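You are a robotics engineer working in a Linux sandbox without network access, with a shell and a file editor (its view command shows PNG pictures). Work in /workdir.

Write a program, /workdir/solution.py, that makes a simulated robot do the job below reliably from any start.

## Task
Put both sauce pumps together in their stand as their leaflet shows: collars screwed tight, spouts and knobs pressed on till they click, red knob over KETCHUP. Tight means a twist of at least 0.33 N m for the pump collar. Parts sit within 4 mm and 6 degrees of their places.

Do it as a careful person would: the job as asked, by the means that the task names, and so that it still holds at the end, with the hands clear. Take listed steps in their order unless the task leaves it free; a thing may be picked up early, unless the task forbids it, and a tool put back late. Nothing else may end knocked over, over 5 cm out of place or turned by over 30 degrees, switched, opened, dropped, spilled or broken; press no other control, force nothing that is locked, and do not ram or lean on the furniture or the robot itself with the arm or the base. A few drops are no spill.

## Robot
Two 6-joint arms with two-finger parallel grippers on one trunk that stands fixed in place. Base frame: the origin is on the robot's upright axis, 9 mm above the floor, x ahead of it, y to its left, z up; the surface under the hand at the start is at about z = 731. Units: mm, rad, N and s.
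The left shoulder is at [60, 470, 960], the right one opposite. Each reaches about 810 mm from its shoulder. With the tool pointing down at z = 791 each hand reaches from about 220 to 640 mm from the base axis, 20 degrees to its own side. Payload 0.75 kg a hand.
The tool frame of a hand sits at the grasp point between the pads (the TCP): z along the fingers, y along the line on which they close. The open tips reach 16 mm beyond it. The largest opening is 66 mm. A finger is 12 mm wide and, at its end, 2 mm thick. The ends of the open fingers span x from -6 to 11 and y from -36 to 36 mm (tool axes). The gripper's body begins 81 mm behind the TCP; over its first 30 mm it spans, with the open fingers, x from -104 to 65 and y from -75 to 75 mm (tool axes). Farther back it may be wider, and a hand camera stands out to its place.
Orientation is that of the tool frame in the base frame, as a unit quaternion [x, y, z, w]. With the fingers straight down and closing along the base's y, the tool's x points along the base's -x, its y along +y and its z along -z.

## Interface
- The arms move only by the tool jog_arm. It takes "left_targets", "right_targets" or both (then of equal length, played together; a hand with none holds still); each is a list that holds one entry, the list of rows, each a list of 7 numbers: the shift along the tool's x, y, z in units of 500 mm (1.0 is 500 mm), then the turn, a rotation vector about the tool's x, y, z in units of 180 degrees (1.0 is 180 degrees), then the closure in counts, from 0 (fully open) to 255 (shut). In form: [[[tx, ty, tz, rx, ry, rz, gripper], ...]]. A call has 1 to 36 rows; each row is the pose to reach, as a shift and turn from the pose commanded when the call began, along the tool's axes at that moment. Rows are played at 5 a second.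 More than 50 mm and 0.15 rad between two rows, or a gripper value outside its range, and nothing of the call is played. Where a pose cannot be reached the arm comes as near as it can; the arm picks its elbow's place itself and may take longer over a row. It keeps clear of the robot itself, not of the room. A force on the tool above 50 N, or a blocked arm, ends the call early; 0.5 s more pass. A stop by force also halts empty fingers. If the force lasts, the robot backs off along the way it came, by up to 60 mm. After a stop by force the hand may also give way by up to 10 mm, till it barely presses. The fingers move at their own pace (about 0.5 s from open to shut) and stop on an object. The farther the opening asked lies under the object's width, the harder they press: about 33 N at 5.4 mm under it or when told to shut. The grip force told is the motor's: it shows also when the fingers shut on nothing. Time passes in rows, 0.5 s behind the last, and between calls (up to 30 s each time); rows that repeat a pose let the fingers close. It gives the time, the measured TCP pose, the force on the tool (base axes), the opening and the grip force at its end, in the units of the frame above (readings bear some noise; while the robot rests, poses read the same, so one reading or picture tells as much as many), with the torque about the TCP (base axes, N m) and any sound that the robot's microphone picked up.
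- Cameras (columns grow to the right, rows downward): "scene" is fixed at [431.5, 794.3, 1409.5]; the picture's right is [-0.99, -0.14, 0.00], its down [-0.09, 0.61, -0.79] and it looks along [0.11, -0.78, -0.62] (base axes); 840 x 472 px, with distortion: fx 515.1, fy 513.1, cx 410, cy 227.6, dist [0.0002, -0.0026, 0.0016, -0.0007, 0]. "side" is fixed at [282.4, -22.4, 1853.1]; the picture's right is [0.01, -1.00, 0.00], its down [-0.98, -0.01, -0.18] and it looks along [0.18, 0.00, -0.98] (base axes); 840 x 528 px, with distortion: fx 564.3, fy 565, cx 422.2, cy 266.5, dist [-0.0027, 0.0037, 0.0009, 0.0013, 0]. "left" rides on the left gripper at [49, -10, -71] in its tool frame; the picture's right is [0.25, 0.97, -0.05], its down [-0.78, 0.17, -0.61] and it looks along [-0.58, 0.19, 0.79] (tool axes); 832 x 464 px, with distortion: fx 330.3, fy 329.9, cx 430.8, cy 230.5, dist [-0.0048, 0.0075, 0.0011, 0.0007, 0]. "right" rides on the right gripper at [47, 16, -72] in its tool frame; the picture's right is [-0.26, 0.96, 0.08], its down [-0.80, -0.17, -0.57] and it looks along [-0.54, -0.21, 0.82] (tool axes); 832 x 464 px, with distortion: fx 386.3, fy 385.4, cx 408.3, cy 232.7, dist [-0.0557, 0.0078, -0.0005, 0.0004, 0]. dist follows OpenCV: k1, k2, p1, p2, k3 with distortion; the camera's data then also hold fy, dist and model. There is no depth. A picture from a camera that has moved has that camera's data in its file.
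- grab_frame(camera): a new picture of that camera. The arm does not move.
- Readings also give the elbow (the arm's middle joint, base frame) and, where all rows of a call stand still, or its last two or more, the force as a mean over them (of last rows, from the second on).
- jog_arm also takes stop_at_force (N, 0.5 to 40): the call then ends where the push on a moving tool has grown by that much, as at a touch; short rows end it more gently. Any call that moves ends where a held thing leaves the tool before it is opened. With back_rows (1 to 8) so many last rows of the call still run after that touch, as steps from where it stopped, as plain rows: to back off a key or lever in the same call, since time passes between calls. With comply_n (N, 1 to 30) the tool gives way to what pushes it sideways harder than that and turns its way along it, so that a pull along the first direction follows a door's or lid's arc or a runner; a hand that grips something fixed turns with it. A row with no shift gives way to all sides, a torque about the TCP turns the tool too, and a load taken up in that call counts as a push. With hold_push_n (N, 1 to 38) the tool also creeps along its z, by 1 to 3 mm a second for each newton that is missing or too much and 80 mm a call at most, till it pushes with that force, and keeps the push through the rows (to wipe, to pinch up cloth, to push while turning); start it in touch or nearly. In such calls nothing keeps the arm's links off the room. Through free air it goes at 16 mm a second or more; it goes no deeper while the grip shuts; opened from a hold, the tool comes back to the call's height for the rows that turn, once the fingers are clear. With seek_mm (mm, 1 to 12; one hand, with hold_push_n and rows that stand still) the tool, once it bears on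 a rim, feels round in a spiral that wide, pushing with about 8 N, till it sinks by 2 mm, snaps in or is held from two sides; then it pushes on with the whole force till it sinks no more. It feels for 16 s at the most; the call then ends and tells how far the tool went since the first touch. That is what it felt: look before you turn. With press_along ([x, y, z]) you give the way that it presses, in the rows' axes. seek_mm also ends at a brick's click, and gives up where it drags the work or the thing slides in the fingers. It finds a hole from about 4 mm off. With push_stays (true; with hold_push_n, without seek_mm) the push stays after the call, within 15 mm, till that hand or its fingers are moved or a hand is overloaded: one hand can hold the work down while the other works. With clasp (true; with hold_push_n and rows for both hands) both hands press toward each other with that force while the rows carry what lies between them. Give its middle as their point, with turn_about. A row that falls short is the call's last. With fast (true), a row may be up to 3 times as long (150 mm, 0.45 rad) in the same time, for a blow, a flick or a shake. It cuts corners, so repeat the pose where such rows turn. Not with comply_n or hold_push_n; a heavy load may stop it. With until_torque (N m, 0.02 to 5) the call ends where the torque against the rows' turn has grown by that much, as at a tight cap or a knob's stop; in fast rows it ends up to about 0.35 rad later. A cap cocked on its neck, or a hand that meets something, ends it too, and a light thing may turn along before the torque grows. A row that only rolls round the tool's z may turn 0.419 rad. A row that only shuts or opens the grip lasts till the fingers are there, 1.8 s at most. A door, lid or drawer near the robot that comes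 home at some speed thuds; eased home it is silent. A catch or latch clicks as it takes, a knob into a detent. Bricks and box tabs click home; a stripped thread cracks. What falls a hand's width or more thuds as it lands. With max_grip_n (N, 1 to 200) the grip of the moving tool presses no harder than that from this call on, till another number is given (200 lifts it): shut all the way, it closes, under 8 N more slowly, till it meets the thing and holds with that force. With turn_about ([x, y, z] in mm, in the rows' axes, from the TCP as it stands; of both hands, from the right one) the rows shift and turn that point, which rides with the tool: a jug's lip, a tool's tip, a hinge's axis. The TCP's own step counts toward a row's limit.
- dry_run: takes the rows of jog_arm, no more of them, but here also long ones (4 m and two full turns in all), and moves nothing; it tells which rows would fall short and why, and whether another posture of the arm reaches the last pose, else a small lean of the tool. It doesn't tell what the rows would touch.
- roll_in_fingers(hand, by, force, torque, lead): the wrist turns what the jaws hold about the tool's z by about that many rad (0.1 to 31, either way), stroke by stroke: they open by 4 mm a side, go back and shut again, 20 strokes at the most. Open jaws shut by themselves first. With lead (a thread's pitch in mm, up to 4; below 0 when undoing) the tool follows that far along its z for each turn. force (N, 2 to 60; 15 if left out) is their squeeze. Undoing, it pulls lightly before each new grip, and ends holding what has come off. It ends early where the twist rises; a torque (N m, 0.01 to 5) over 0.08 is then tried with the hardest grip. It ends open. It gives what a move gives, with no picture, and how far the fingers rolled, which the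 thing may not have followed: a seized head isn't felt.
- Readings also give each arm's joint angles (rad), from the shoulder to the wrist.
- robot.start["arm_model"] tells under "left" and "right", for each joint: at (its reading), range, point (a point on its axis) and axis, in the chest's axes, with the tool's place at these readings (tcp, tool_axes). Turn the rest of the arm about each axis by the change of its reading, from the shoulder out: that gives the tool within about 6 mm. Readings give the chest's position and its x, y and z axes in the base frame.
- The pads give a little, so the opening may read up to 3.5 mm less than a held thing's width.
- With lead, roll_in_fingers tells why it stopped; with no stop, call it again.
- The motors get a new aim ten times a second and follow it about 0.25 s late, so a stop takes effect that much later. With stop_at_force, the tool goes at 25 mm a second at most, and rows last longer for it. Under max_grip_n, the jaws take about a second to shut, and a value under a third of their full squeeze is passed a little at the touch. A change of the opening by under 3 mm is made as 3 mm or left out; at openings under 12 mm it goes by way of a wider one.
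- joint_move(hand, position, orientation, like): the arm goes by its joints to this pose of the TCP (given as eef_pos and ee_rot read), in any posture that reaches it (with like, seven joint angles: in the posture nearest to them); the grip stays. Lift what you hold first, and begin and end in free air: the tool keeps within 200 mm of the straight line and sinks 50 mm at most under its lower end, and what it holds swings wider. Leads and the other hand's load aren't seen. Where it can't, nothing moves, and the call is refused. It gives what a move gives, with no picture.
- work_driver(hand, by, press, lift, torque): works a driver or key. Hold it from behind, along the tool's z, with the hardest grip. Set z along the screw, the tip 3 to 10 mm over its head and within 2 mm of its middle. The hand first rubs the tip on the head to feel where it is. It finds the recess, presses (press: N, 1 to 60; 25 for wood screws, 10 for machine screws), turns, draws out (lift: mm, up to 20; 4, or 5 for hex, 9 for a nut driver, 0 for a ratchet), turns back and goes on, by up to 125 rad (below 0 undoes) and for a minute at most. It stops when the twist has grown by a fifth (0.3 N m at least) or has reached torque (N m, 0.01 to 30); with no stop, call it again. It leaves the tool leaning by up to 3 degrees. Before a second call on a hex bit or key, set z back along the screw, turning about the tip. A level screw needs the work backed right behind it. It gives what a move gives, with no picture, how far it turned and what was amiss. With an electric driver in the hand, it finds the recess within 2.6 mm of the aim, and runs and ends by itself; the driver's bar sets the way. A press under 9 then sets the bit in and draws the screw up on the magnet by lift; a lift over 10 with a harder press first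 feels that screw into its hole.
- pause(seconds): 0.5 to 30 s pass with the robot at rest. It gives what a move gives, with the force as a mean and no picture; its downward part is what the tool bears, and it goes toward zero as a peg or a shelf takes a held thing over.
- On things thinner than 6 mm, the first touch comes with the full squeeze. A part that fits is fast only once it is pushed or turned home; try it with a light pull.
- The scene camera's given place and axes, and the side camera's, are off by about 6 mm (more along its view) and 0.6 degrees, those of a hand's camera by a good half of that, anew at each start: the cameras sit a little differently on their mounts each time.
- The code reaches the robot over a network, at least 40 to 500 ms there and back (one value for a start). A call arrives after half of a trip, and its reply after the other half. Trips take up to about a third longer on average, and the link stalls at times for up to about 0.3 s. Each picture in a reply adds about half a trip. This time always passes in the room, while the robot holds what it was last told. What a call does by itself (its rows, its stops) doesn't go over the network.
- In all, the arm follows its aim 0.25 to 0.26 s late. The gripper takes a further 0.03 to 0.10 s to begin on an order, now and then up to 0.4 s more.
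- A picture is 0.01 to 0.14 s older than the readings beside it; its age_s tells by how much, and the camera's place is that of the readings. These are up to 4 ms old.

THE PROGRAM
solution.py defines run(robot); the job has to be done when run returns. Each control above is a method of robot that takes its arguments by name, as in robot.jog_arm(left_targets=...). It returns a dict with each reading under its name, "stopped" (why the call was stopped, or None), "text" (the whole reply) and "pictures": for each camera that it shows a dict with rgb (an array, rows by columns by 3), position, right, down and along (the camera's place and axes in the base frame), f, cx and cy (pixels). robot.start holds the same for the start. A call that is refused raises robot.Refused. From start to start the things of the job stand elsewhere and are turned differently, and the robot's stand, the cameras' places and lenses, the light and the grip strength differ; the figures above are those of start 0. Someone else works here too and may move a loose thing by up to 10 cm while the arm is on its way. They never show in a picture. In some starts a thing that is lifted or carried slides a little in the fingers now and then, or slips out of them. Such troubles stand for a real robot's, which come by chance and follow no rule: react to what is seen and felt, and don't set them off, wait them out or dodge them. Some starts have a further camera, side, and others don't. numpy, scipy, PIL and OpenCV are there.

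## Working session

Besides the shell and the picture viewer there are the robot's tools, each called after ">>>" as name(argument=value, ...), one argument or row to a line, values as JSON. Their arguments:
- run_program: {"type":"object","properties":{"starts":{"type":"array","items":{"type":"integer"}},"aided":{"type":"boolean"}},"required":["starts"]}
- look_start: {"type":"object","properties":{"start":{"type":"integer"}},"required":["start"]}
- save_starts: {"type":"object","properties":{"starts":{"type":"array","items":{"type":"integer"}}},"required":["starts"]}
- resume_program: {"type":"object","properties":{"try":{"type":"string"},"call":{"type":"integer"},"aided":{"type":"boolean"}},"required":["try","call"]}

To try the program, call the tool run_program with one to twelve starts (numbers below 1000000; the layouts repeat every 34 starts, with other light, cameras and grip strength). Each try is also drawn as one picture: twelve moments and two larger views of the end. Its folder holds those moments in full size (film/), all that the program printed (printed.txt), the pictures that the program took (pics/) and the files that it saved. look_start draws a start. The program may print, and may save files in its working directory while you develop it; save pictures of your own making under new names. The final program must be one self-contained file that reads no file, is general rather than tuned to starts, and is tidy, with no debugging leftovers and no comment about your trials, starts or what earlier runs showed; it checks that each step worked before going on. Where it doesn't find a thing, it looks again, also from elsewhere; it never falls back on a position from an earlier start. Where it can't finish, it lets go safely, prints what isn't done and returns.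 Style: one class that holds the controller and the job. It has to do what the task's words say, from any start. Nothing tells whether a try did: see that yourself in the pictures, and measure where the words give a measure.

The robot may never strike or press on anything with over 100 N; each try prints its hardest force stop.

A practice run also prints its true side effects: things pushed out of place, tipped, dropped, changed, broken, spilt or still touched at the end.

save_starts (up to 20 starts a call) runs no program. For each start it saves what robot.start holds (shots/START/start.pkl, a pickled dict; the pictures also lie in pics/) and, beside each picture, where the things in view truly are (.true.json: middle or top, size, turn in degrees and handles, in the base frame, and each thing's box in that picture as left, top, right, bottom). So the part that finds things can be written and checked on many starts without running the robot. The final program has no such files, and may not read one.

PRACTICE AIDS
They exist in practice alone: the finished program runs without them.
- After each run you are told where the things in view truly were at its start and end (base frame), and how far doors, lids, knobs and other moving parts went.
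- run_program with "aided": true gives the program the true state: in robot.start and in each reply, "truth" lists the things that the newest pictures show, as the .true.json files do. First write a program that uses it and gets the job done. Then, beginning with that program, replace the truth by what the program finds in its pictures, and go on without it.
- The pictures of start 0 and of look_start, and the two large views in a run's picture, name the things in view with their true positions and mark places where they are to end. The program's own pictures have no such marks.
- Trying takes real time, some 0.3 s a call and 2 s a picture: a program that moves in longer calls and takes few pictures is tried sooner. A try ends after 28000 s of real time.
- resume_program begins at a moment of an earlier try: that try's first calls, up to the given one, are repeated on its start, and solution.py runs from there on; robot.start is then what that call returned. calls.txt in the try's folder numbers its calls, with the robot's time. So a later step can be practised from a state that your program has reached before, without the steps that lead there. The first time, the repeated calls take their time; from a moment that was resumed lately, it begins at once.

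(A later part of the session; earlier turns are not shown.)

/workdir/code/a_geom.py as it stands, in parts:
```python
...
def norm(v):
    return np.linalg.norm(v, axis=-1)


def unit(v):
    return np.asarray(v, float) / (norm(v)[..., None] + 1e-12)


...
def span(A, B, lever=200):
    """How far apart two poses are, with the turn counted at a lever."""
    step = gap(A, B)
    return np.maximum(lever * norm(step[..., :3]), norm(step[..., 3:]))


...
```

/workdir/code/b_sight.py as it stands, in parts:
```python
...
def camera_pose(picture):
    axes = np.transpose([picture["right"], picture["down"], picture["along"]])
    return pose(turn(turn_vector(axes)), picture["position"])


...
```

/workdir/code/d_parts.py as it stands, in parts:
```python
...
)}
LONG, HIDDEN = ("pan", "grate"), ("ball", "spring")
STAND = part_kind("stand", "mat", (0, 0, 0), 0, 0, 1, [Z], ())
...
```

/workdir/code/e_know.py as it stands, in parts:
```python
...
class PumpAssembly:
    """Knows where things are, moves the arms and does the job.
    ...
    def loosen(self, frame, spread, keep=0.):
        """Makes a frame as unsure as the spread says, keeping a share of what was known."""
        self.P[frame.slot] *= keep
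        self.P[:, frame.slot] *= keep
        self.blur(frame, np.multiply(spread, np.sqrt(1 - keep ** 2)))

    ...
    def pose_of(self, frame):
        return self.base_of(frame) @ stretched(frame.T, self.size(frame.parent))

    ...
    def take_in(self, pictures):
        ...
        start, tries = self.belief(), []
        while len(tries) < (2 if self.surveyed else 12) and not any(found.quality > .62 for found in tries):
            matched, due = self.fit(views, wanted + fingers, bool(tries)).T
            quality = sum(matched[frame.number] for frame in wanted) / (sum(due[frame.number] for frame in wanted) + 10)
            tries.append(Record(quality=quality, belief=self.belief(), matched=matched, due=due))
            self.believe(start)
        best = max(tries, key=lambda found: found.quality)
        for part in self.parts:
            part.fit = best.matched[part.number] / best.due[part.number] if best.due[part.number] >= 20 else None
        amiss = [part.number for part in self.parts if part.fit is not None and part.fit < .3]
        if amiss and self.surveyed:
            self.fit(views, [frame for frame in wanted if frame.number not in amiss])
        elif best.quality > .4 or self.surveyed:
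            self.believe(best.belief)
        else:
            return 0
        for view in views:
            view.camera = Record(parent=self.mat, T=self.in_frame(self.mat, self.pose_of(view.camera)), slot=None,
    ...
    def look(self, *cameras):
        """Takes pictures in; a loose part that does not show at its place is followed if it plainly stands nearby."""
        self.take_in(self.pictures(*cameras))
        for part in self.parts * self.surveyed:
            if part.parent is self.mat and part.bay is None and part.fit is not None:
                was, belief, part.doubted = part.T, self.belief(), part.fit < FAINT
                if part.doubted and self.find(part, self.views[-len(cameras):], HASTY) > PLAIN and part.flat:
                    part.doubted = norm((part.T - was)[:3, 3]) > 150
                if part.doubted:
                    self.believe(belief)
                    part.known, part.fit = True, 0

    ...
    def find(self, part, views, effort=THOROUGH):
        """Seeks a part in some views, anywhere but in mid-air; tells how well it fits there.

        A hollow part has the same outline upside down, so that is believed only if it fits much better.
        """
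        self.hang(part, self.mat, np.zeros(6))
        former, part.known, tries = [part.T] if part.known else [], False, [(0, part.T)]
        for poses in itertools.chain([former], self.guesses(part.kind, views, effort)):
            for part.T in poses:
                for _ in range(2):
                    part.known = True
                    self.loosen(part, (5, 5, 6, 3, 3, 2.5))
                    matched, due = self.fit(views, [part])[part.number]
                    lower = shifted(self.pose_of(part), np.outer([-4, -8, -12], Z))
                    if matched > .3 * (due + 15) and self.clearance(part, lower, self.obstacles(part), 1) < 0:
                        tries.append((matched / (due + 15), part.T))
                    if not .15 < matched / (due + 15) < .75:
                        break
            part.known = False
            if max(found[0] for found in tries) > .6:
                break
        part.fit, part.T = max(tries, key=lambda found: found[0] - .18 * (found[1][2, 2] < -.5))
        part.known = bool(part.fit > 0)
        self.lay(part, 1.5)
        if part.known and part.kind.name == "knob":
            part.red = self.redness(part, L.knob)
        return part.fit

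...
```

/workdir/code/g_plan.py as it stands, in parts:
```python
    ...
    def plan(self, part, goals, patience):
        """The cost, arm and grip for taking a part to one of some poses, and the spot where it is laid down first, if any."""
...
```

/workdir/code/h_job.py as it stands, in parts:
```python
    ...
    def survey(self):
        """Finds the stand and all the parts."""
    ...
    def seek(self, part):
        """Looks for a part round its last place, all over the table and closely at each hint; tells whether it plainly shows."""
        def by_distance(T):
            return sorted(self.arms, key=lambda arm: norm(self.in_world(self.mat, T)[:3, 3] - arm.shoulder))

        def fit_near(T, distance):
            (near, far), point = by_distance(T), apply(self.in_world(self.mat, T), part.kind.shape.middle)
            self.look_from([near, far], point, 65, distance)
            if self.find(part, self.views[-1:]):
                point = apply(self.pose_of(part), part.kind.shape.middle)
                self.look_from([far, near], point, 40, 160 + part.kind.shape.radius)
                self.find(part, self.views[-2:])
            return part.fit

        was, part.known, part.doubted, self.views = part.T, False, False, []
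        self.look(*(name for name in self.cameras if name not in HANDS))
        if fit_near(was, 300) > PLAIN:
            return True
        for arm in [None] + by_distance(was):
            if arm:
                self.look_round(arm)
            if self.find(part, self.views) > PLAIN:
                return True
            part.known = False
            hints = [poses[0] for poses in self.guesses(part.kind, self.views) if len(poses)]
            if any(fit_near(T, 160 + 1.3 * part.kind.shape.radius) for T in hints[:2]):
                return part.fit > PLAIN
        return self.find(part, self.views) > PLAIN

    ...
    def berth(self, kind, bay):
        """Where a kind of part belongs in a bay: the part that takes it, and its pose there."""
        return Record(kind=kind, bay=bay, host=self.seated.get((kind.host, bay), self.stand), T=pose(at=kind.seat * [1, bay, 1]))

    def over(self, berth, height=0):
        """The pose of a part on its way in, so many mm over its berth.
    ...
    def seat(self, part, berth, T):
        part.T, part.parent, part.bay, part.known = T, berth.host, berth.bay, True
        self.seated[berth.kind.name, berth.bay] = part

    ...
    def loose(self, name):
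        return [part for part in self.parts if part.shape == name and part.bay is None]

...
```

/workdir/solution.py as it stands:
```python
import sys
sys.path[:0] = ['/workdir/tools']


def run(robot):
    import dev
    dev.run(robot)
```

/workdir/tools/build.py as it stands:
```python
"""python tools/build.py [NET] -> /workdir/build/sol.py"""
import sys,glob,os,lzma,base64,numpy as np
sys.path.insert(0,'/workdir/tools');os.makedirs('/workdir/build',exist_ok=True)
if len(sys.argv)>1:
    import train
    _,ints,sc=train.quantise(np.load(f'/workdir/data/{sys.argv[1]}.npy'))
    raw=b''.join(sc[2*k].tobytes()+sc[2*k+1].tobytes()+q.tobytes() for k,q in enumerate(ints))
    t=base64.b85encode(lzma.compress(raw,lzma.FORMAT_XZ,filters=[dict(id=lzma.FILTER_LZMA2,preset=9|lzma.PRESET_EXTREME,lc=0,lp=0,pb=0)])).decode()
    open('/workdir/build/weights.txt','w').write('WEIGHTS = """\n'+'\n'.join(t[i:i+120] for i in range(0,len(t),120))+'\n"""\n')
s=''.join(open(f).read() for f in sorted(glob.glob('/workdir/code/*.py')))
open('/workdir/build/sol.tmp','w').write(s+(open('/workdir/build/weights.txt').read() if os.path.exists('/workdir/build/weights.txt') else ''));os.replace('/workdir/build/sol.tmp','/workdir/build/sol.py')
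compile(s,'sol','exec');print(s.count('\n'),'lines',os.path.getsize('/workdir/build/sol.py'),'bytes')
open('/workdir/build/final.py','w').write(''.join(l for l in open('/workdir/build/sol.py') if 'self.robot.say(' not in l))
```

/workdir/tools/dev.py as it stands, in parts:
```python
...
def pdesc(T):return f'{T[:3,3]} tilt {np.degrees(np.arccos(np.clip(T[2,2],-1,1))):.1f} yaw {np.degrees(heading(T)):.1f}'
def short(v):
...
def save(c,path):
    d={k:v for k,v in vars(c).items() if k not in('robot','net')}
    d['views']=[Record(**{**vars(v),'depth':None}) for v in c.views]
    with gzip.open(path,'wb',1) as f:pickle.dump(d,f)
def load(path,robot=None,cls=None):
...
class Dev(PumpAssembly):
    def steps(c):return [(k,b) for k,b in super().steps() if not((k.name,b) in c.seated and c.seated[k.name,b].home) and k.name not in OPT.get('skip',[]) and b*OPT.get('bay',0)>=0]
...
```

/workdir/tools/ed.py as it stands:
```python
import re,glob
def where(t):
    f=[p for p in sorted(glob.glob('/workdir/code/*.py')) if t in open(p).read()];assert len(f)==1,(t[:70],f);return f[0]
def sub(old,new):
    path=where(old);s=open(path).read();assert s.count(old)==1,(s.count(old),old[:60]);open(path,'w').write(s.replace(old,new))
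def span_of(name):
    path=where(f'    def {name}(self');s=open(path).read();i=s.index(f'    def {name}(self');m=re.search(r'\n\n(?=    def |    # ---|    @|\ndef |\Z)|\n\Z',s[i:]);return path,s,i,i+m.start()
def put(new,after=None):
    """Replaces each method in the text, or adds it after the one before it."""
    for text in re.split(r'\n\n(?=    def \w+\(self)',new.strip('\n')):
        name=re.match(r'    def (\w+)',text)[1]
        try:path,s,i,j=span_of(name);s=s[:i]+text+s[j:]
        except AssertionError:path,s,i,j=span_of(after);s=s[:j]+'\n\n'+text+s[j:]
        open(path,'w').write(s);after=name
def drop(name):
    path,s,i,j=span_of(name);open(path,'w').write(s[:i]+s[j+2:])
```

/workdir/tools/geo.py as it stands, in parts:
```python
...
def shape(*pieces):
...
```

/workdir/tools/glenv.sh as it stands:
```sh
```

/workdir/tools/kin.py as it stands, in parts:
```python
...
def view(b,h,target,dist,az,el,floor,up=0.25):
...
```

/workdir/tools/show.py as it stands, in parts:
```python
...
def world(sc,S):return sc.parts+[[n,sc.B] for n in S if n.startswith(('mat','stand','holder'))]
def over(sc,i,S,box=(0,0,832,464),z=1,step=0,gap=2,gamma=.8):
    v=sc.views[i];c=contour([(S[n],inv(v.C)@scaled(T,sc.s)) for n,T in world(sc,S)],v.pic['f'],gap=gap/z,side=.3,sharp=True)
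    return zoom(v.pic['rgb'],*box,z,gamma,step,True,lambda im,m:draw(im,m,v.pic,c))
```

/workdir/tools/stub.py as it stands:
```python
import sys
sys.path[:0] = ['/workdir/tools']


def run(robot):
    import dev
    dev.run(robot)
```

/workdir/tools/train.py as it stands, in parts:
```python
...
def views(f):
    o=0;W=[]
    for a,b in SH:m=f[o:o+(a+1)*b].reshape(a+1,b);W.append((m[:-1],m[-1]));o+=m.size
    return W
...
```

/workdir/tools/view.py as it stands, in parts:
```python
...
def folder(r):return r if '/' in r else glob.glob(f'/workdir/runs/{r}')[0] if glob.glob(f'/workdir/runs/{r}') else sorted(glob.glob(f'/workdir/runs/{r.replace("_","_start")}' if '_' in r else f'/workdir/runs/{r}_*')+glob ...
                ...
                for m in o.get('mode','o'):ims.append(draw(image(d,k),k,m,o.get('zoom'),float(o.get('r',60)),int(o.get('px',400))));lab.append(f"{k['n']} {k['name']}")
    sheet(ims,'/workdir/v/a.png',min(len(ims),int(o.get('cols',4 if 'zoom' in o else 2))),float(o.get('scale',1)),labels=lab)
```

View /workdir/runs/035_start263/film.png

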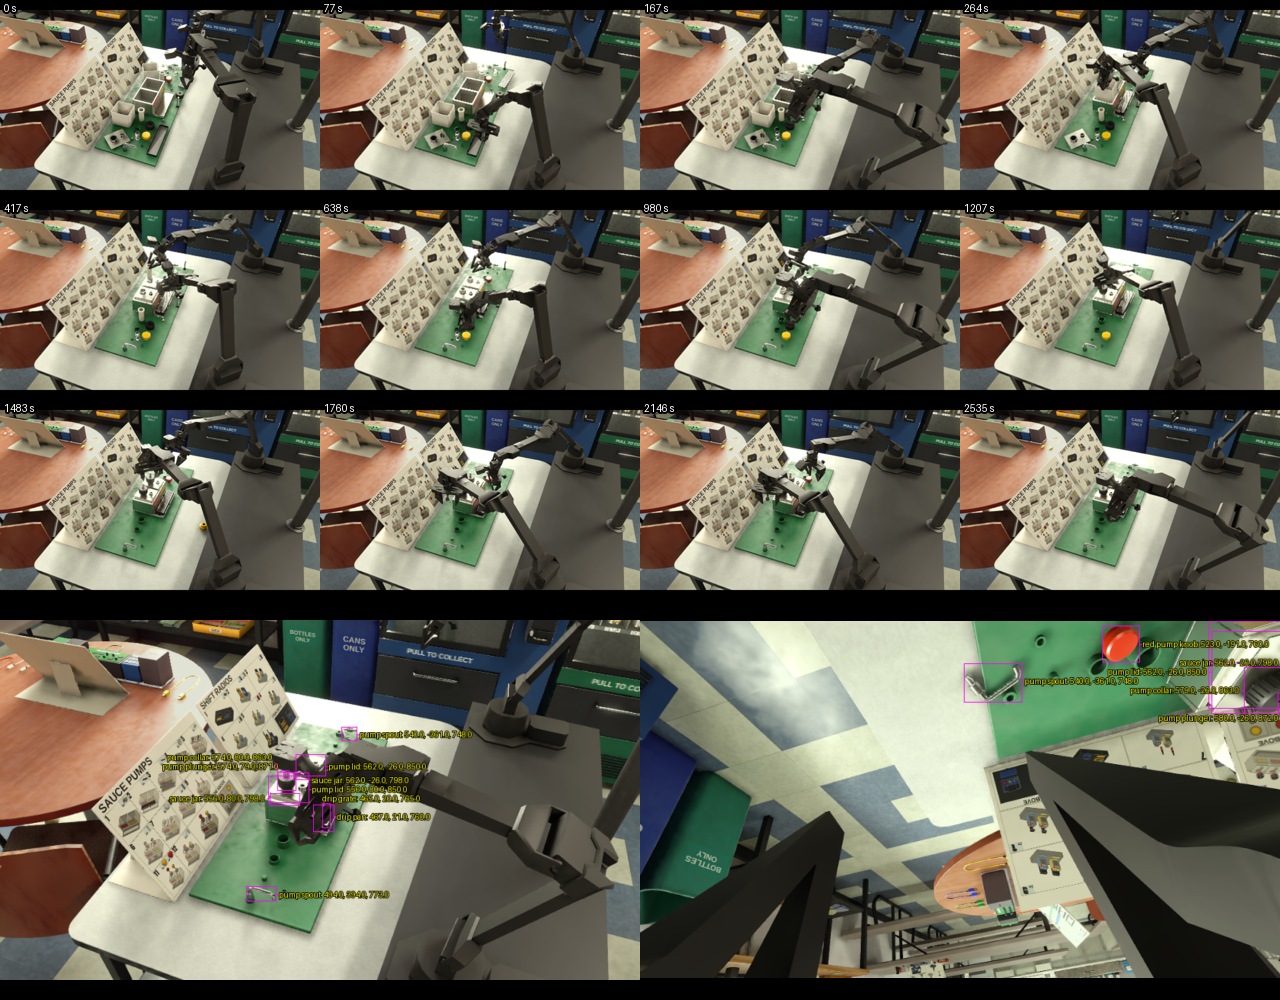

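```bash
cd /workdir && . tools/env.sh && cat > tools/pics.py <<'EOF'
"""python tools/pics.py RUN N,N,.. [cols] [crop x0,y0,x1,y1] [scale]: raw pictures -> v/a.png"""
import sys,glob,cv2,numpy as np,view
d=view.folder(sys.argv[1]);cols=int((sys.argv[3:]+[3])[0]);x0,y0,x1,y1=map(int,(sys.argv[4:]+['0,0,832,464'])[0].split(','));s=float((sys.argv[5:]+[.5])[0]);ims=[]
for n in sys.argv[2].split(','):
    f=glob.glob(f'{d}/pics/{int(n):03}_*.png')[0];im=cv2.resize(cv2.imread(f)[y0:y1,x0:x1],None,fx=s,fy=s,interpolation=cv2.INTER_AREA);cv2.putText(im,f.split('/')[-1][:-4],(3,14),0,.5,(0,255,255),1);ims.append(im)
ims+=[0*ims[0]]*(-len(ims)%cols)
cv2.imwrite('/workdir/v/a.png',np.vstack([np.hstack(ims[i:i+cols]) for i in range(0,len(ims),cols)]))
EOF
python tools/pics.py 035_263 746,749,750,754,755,757,758,763,764,782,788,789,793,794,796,797,802,803 6 250,60,590,400 .68; sed -n '750,764p;790,803p' runs/035_start263/calls.txt | awk '{printf "%s:%s ", $1, substr($4,1,1)}'
```

```text
750:j 751:g 752:j 753:g 754:j 755:j 756:g 757:j 758:g 759:j 760:g 761:j 762:g 763:j 764:g 790:j 791:g 792:j 793:g 794:j 795:g 796:j 797:g 798:j 799:g 800:j 801:g 802:j 803:g 
```

View /workdir/v/a.png

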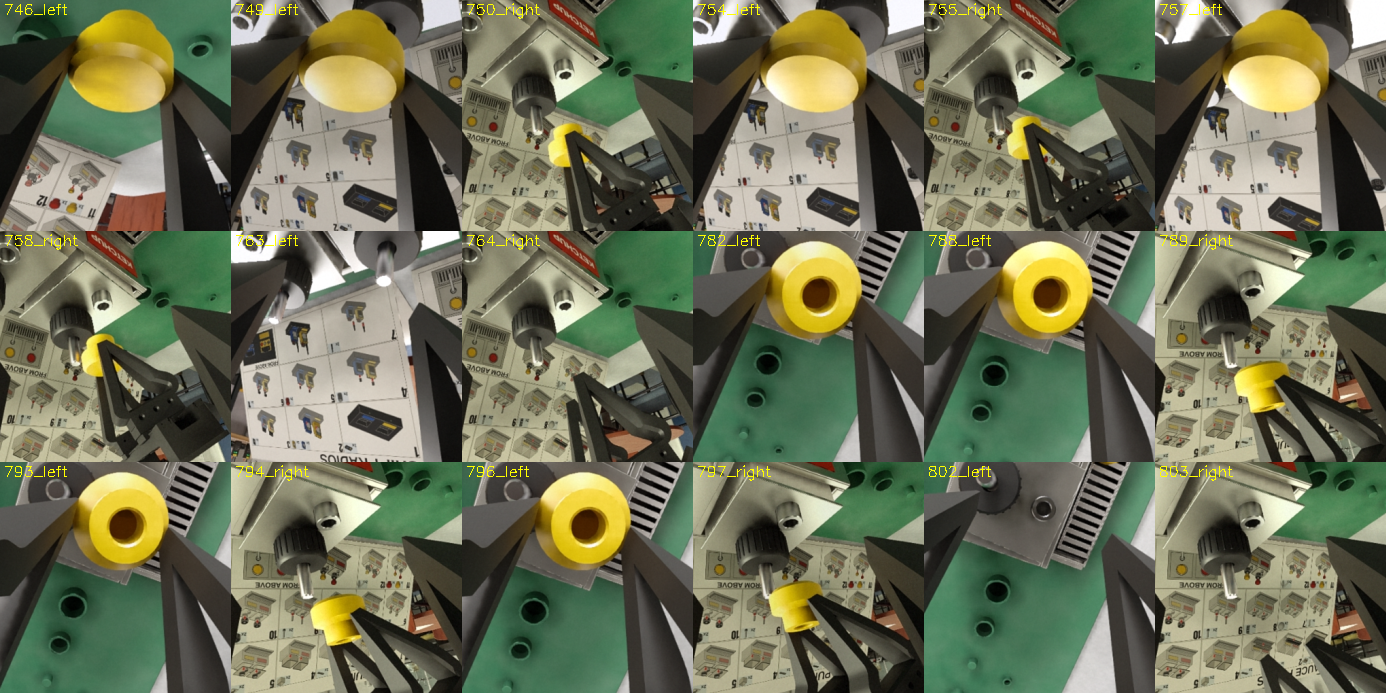

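```bash
cd /workdir && . tools/env.sh && python tools/pics.py 035_263 750,755,758,764 4 320,180,460,320 2.5 && cp v/a.png v/b.png && python tools/pics.py 035_263 749,754,757,763 4 300,0,580,280 1.25 && python -c "
import cv2,numpy as np
cv2.imwrite('v/a.png',np.vstack([cv2.imread('v/b.png'),cv2.imread('v/a.png')]))"; sed -n '746,764p' runs/035_start263/calls.txt | tr '\n' ';'
```

```text
746 1555.2 s grab_frame;747 1559.1 s grab_frame;748 1559.7 s grab_frame;749 1564.8 s jog_arm;750 1570.7 s jog_arm;751 1571.1 s grab_frame;752 1579.4 s jog_arm;753 1579.8 s grab_frame;754 1586.2 s jog_arm;755 1589.1 s jog_arm;756 1589.5 s grab_frame;757 1594.4 s jog_arm;758 1594.8 s grab_frame;759 1598.2 s jog_arm;760 1598.6 s grab_frame;761 1601.9 s jog_arm;762 1602.3 s grab_frame;763 1605.3 s jog_arm;764 1605.8 s grab_frame;
```

View /workdir/v/a.png

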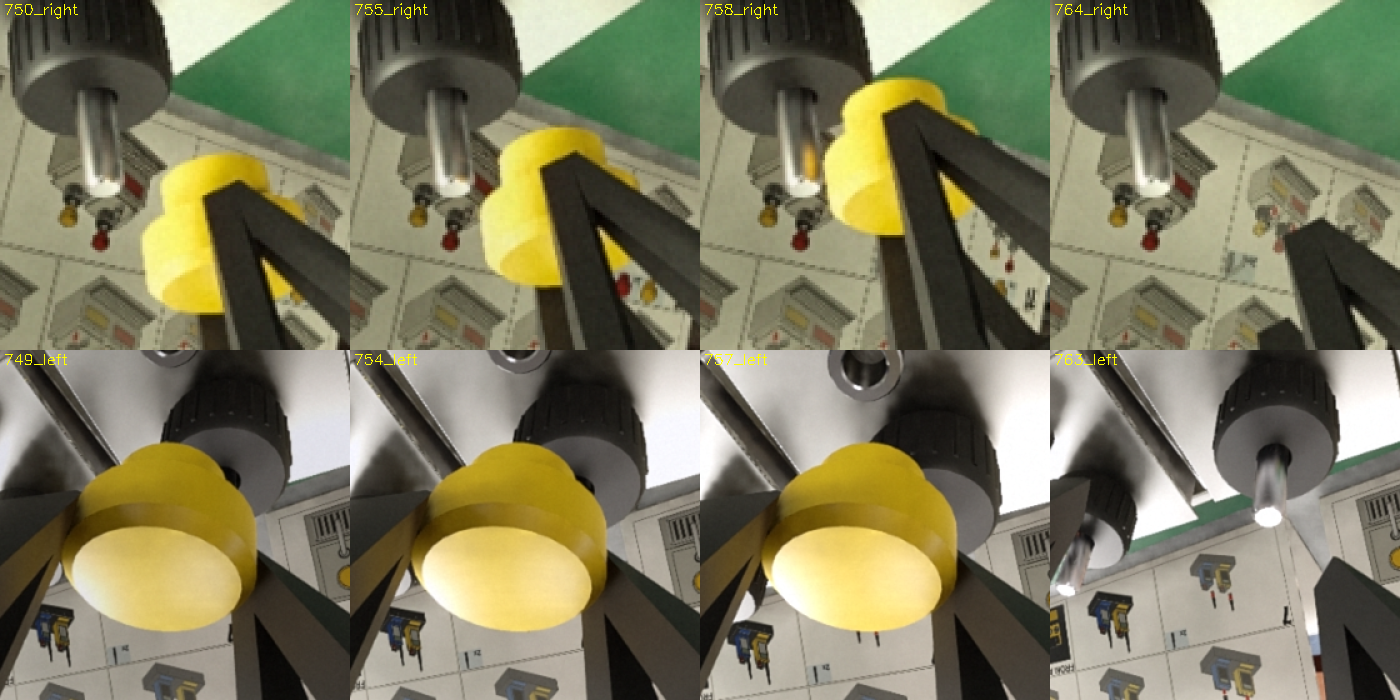

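```bash
cd /workdir && . tools/env.sh && cat > /tmp/t4.py <<'EOF'
from dev import *
d='/workdir/runs/035_start263/pics/'
def cam(n):return camera_pose(json.load(open(glob.glob(d+f'{n:03}_*[a-z].json')[0])))
print(json.load(open(d+'000_left.json')).keys())
def ray(n,u,v):
    j=json.load(open(glob.glob(d+f'{n:03}_*[a-z].json')[0]));C=camera_pose(j);return C[:3,3],C[:3,:3]@unit([(u-j['cx'])/j['f'],(v-j['cy'])/j['f'],1])
def tri(*rs):
    A=sum(np.eye(3)-np.outer(r,r) for o,r in rs);b=sum((np.eye(3)-np.outer(r,r))@o for o,r in rs);p=np.linalg.solve(A,b);return p,[round(norm(np.cross(p-o,r)),1) for o,r in rs]
print('knob top',tri(ray(757,300+(868-700)/1.25,(578-350)/1.25),ray(758,320+(885-700)/2.5,180+205/2.5)))
print('rod top',tri(ray(763,300+(1268-1050)/1.25,(517-350)/1.25),ray(764,320+(1153-1050)/2.5,180+150/2.5)))
for n in(737,749,750,757,763):print(n,cam(n)[:3,3],cam(n)[:3,2])
EOF
python /tmp/t4.py; python tools/pics.py 035_263 626,629,632,636,639,644,648,654,669,696,722,737 6 250,0,590,340 .68
```

```text
dict_keys(['position', 'right', 'down', 'along', 'f', 'cx', 'cy', 'fy', 'dist', 'model', 'age_s'])
knob top (array([552.6,  76.9, 913.5]), [np.float64(0.6), np.float64(0.6)])
rod top (array([581.1,  72.1, 889. ]), [np.float64(5.9), np.float64(5.9)])
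737 [500.2 145.4 942.5] [ 0.8 -0.6 -0.3]
749 [ 480.3  129.8 1002.9] [ 0.7 -0.5 -0.5]
750 [ 412.5 -102.4 1034.8] [ 0.5  0.7 -0.5]
757 [481.  128.9 979.9] [ 0.7 -0.5 -0.5]
763 [ 478.1  132.9 1017.6] [ 0.7 -0.6 -0.5]
```

View /workdir/v/a.png

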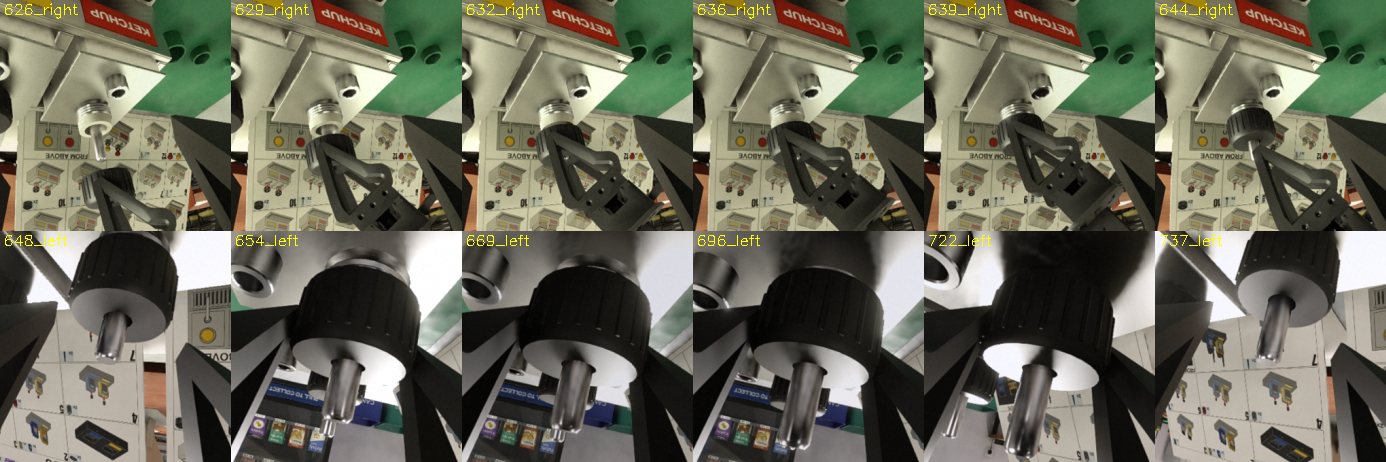

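```bash
cd /workdir && . tools/env.sh; grep -B1 "find stand" runs/02[5-9]_*/trace.txt runs/030_*/trace.txt | grep -v "^--" | sed -E 's/runs\///;s/\/trace.txt.//;s/ +/ /g' | grep -v "030_start215" | cut -c1-150 | head -40; python tools/pics.py 035_263 722,737,740,742,746,749 3 0,0,832,464 .55
```

```text
025_start151 232 428.0 -> -6.561959
025_start151 232 428.0 find stand#1 0.61 [592.4 -41. 766.8] tilt 4.3 yaw -135.4 (3.6s)
026_start149 92 202.8 look left stand 0.63 sta1:0.03 pan23:0.78 (0.4s)
026_start149 92 202.8 find stand#1 0.00 [548.3 -49.5 755.5] tilt 0.0 yaw -3.5 (1.7s)
026_start159 26 72.5 look left stand 0.66 sta1:0.13 pan23:0.93 gra24:0.00 spr37:0.22 (0.4s)
026_start159 26 72.5 find stand#1 0.35 [551. -27.3 745.4] tilt 0.0 yaw -5.1 (1.2s)
027_start171 24 65.4 look left stand 0.79 sta1:0.09 pan23:1.00 (0.4s)
027_start171 24 65.4 find stand#1 0.43 [590.2 -42.5 761. ] tilt 2.0 yaw 2.2 (1.5s)
027_start175 113 246.2 look right stand 0.85 sta1:0.00 gra24:0.99 (0.3s)
027_start175 113 246.2 find stand#1 0.40 [ 465. -154.1 772.4] tilt 9.7 yaw -159.6 (1.9s)
028_start173 35 91.5 look left stand 0.60 sta1:0.09 pan23:0.93 gra24:0.00 plu33:0.38 spr37:0.19 (0.6s)
028_start173 35 91.5 find stand#1 0.00 [628.6 -19.6 747.3] tilt 0.0 yaw 2.5 (1.8s)
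028_start182 465 765.0 look left stand 0.62 sta1:0.09 pan23:0.42 gra24:0.28 spo32:0.53 plu34:0.50 spr38:0.03 bal42:1.00 (0.5s)
028_start182 465 765.0 find stand#1 0.00 [538. 14.2 749.3] tilt 0.0 yaw 4.3 (2.0s)
028_start182 715 1097.2 look left stand 0.78 sta1:0.14 plu33:0.94 (0.4s)
028_start182 715 1097.2 find stand#1 0.49 [539. 14.2 749.4] tilt 0.0 yaw 3.3 (1.6s)
028_start182 923 1518.5 look right stand 0.53 sta1:0.17 jar26:0.14 lid28:0.13 plu33:0.55 col35:0.50 kno40:1.00 (0.6s)
028_start182 923 1518.5 find stand#1 0.35 [538. -21.6 752.6] tilt 2.2 yaw -51.2 (1.6s)
028_start193 52 118.5 look left stand 0.56 sta1:0.14 pan23:0.88 jar26:0.48 bar30:0.16 (0.6s)
028_start193 52 118.5 find stand#1 0.31 [ 489.5 -157.3 761.7] tilt 9.9 yaw -36.2 (2.1s)
028_start202 395 691.5 look right stand 0.68 sta1:0.02 bal42:1.00 (0.4s)
028_start202 395 691.5 find stand#1 0.65 [556.7 -28.3 746.3] tilt 1.8 yaw -3.8 
028_start202 399 697.2 look right stand 0.43 sta1:0.02 bal42:0.74 (0.6s) held [ 629.8 -155. 781.2] tilt 39.7 yaw 71.3
028_start202 399 697.2 find stand#1 0.45 [556.5 -28.2 748.2] tilt 2.2 yaw -5.3 (1.6s)
028_start202 713 1315.9 look right stand 0.72 sta1:0.12 col35:0.89 (0.4s)
028_start202 713 1315.9 find stand#1 0.00 [556.6 -29.3 744.5] tilt 0.2 yaw -4.4 (1.5s)
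029_start177 646 1215.3 look left stand 0.63 sta1:0.19 kno40:1.00 (0.5s) held [503.9 240.9 786.8] tilt 0.7 yaw -102.9
029_start177 646 1215.3 find stand#1 0.39 [613.7 -15. 758. ] tilt 2.5 yaw 16.9 (1.3s)
029_start177 723 1331.7 look left stand 0.77 sta1:0.07 spo32:0.72 (0.4s)
029_start177 723 1331.7 find stand#1 0.00 [586.3 -10. 752.5] tilt 0.1 yaw 3.0 (0.7s)
029_start178 26 61.6 look left stand 0.58 sta1:0.14 pan23:1.00 bar29:0.57 spo31:0.46 spr38:0.40 bal42:0.00 (0.6s)
029_start178 26 61.6 find stand#1 0.00 [605. -18.7 751.9] tilt 0.0 yaw -5.2 (1.8s)
029_start178 286 492.2 look right stand 0.79 sta1:0.17 bal42:0.95 (0.4s)
029_start178 286 492.2 find stand#1 0.00 [605. -18.7 750. ] tilt 0.0 yaw -5.2 (2.1s)
029_start178 292 502.2 look right stand 0.72 sta1:0.00 bal42:0.94 (0.4s) held [ 481.1 -250. 784.8] tilt 0.6 yaw 24.7
029_start178 292 502.2 find stand#1 0.39 [538.4 -17.1 774.7] tilt 12.4 yaw 70.5 (2.2s)
029_start184 26 73.9 look left stand 0.57 sta1:0.10 pan23:0.90 bar30:0.39 plu33:0.11 (0.5s)
029_start184 26 73.9 find stand#1 0.34 [547.1 -55.1 755.2] tilt 3.7 yaw 0.1 (2.0s)
029_start184 143 288.5 look right stand 0.83 sta1:0.08 lid27:0.96 (0.4s)
029_start184 143 288.5 find stand#1 0.00 [547. -54.6 745.8] tilt 0.1 yaw 4.9 (1.7s)
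```

View /workdir/v/a.png

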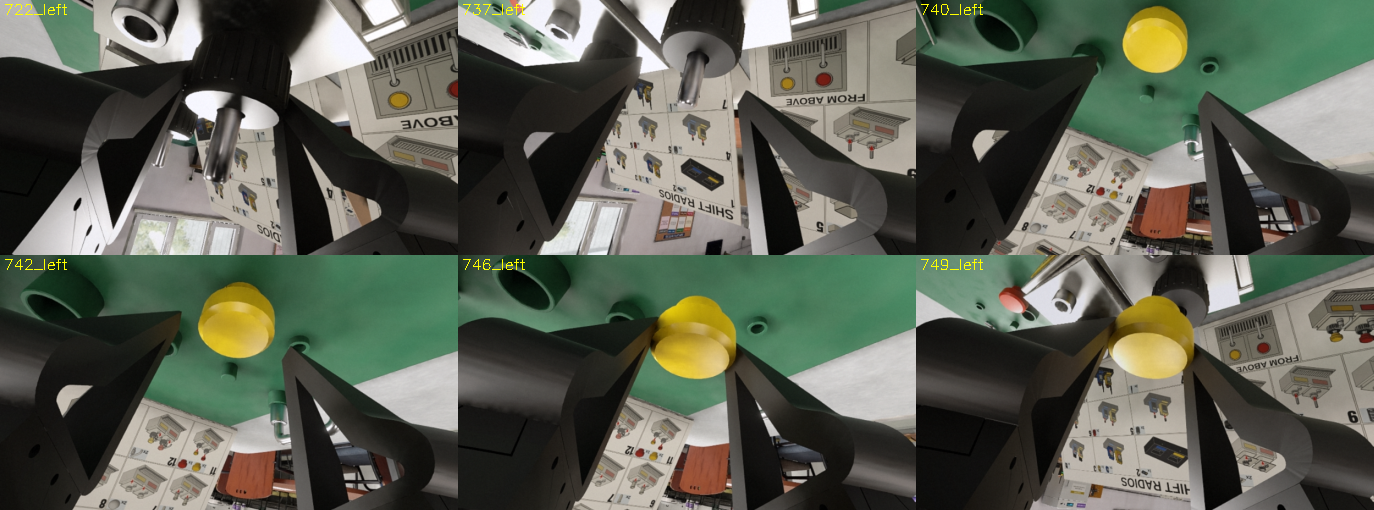

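>>> save_starts(
  starts=[263],
)

```text
shots/263: start.pkl, pics/000_scene.true.json, pics/000_right.true.json, pics/000_left.true.json, pics/000_side.true.json
```

```bash
cd /workdir && . tools/env.sh && python - <<'EOF'
from ed import *
sub('''            part.fit = best.matched[part.number] / best.due[part.number] if best.due[part.number] >= 20 else None
''','''            whole = [other.number for other in self.parts if other is part or part is self.stand and other.bay is not None]
            matched, due = best.matched[whole].sum(), best.due[whole].sum()
            part.fit = matched / due if due >= (90 if part is self.stand else 20) else None
''')
sub('''                    part.doubted = norm((part.T - was)[:3, 3]) > 150
''','''                    part.doubted = span(part.T, was, 300 * (part is self.stand)) > 150
''')
EOF
grep -n "def span" -A6 code/a_geom.py; python tools/build.py; cat > tools/rebuild.py <<'EOF'
"""rebuild(run) -> controller surveyed from the pictures of a run that has no logs (needs save_starts)"""
from dev import *;import view
def picture(d,n):
    f=glob.glob(f'{d}/pics/{n:03}_*.png')[0];return f.split('_')[-1][:-4],dict(json.load(open(f[:-3]+'json')),rgb=cv2.imread(f)[...,::-1].copy())
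class Replay:
    Refused=KeyError
    def __init__(s,d):s.d=d;s.start=pickle.load(open(f'/workdir/shots/{d.split("_start")[1]}/start.pkl','rb'));s.queue=sorted(int(f.split('/')[-1].split('_')[0]) for f in glob.glob(d+'/pics/*.png') if '/000_' not in f)
    def say(s,*a):pass
    def grab_frame(s,camera):
        name,p=picture(s.d,s.queue.pop(0));assert name==camera,(name,camera);return dict(pictures={name:p})
def look(c,*ns):c.robot.queue=list(ns);c.moves+=1;return c.look(*[picture(c.robot.d,n)[0] for n in ns])
def rebuild(run):
    d=view.folder(run);R=Replay(d)
    if os.path.exists(d+'/rebuilt.pkl'):return load(d+'/rebuilt.pkl',R)
    c=PumpAssembly(R);c.watch=lambda *a,**k:True;c.survey();del c.watch;save(c,d+'/rebuilt.pkl');return c
def build_up(c,until):
    for kind,bay in c.steps():
        if kind.name==until:break
        b=c.berth(kind,bay);p=c.loose(kind.name)[0];c.seat(p,b,b.T);p.home=True;c.loosen(p,(.5,.5,2,1,1,.5))
EOF
cat > /tmp/t5.py <<'EOF'
from rebuild import *
c=rebuild('035_263');print(c.ketchup,c.scale,c.mat.T[:3,3],[(round(p.red,2),p.T[:3,3]) for p in c.loose('knob')]);build_up(c,'knob')
for n in(722,737,740,742,746):look(c,n);print(n,c.stand.fit)
k=min(c.loose('knob'),key=lambda p:p.red);k.known=False;c.views=[]
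look(c,765,766)
for n in(768,771,773):
    look(c,n)
    for m in(1,2):
        k.known=False;print(n,m,c.find(k,c.views[-m:]),pdesc(c.pose_of(k)))
    k.known=False
EOF
python /tmp/t5.py; python tools/pics.py 035_263 768,771,773,778,808,810 3 0,0,832,464 .55
```

```text
107:def span(A, B, lever=200):
108-    """How far apart two poses are, with the turn counted at a lever."""
109-    step = gap(A, B)
110-    return np.maximum(lever * norm(step[..., :3]), norm(step[..., 3:]))
111-
112-
113-def heading(T):
2270 lines 684729 bytes
1 0.9830717340518023 [564.1  34.  745.4] [(np.float64(0.54), array([ -52.8, -220.2,    0. ])), (np.float64(0.09), array([-82.4, 271. ,   0. ]))]
722 0.7733333333333333
737 0.5550660792951542
740 None
742 None
746 None
768 1 0 [463.8 294.2 745.2] tilt 0.0 yaw -143.2
768 2 0.5849056603773585 [215.9 119.2 762. ] tilt 107.4 yaw 110.4
771 1 0.7222222222222222 [225.5 105.6 767.7] tilt 163.2 yaw 38.2
771 2 0.7058823529411765 [222.8  98.4 766.8] tilt 168.3 yaw -60.6
773 1 0.7540983606557377 [215.2 103.4 767.7] tilt 163.0 yaw 163.2
773 2 0.8421052631578947 [220.8 101.5 764.9] tilt 180.0 yaw -27.5
```

View /workdir/v/a.png

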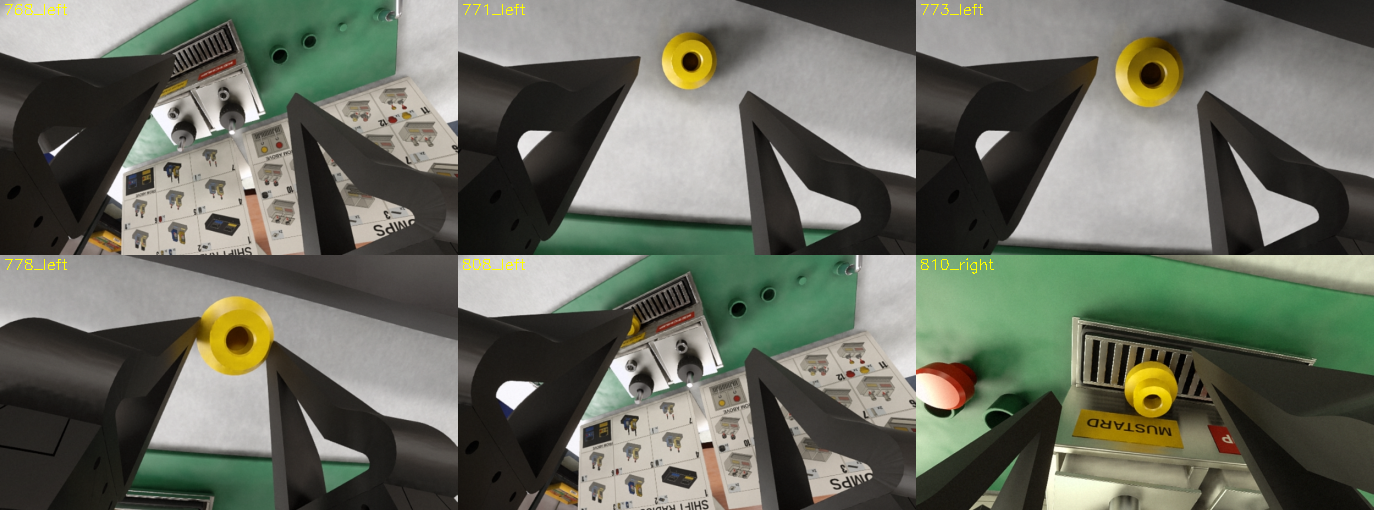

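```bash
cd /workdir && . tools/env.sh && python - <<'EOF'
from ed import *
sub('''            if self.find(part, self.views) > PLAIN:
                return True
            part.known = False
''','''            if self.find(part, self.views) > PLAIN:
                return fit_near(part.T) > PLAIN or self.find(part, self.views) > PLAIN
            part.known = False
''')
sub('def fit_near(T, distance):','def fit_near(T, distance=160 + 1.3 * part.kind.shape.radius):')
sub('if any(fit_near(T, 160 + 1.3 * part.kind.shape.radius) for T in hints[:2]):','if any(fit_near(T) for T in hints[:2]):')
sub('''            if max(found[0] for found in tries) > .6:
                break
        part.fit, part.T = max(tries, key=lambda found: found[0] - .18 * (found[1][2, 2] < -.5))''','''            if max(found[0] for found in tries) > .6 and (poses is not former or effort == HASTY):
                break
        doubt = .18 if part.shape in HOLLOW else .05
        part.fit, part.T = max(tries, key=lambda found: found[0] - doubt * (found[1][2, 2] < -.5))''')
sub('LONG, HIDDEN = ("pan", "grate"), ("ball", "spring")','LONG, HIDDEN, HOLLOW = ("pan", "grate"), ("ball", "spring"), ("pan", "grate", "jar", "collar")')
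EOF
python tools/build.py; cat > /tmp/t5.py <<'EOF'
from rebuild import *
c=rebuild('035_263');build_up(c,'knob')
k=min(c.loose('knob'),key=lambda p:p.red);k.known=False;c.views=[]
look(c,804,805);print(c.stand.fit)
for n in(808,810,813):
    look(c,n)
    for m in(1,2):
        k.known=False;print(n,m,c.stand.fit,c.find(k,c.views[-m:]),pdesc(c.pose_of(k)))
        if n==810 and m==2:
            p=c.plan(k,c.over(c.berth(k.kind,-1),2)[None],6);print(short(p))
    k.known=False
EOF
python /tmp/t5.py; cp tools/stub.py solution.py; cat dev.json
```

```text
2271 lines 684930 bytes
0.5476973684210527
808 1 0.6796610169491526 0 [463.8 293.7 745. ] tilt 0.0 yaw -157.4
808 2 0.6796610169491526 0 [463.8 293.7 745. ] tilt 0.0 yaw 23.4
810 1 0.4662045060658579 0.3673469387755102 [470.8 -22.1 794. ] tilt 133.7 yaw -138.8
810 2 0.4662045060658579 0 [470.8 -22.1 794. ] tilt 133.7 yaw -138.8
{cost=inf arm=left grip=0 spot=None}
813 1 0.6990014265335235 0.3404255319148936 [482.5 -13.9 800.2] tilt 177.0 yaw -99.6
813 2 0.6990014265335235 0.4444444444444444 [478.7 -11.6 802.9] tilt 172.3 yaw 157.7
{"minutes":110,"patience":220}
```

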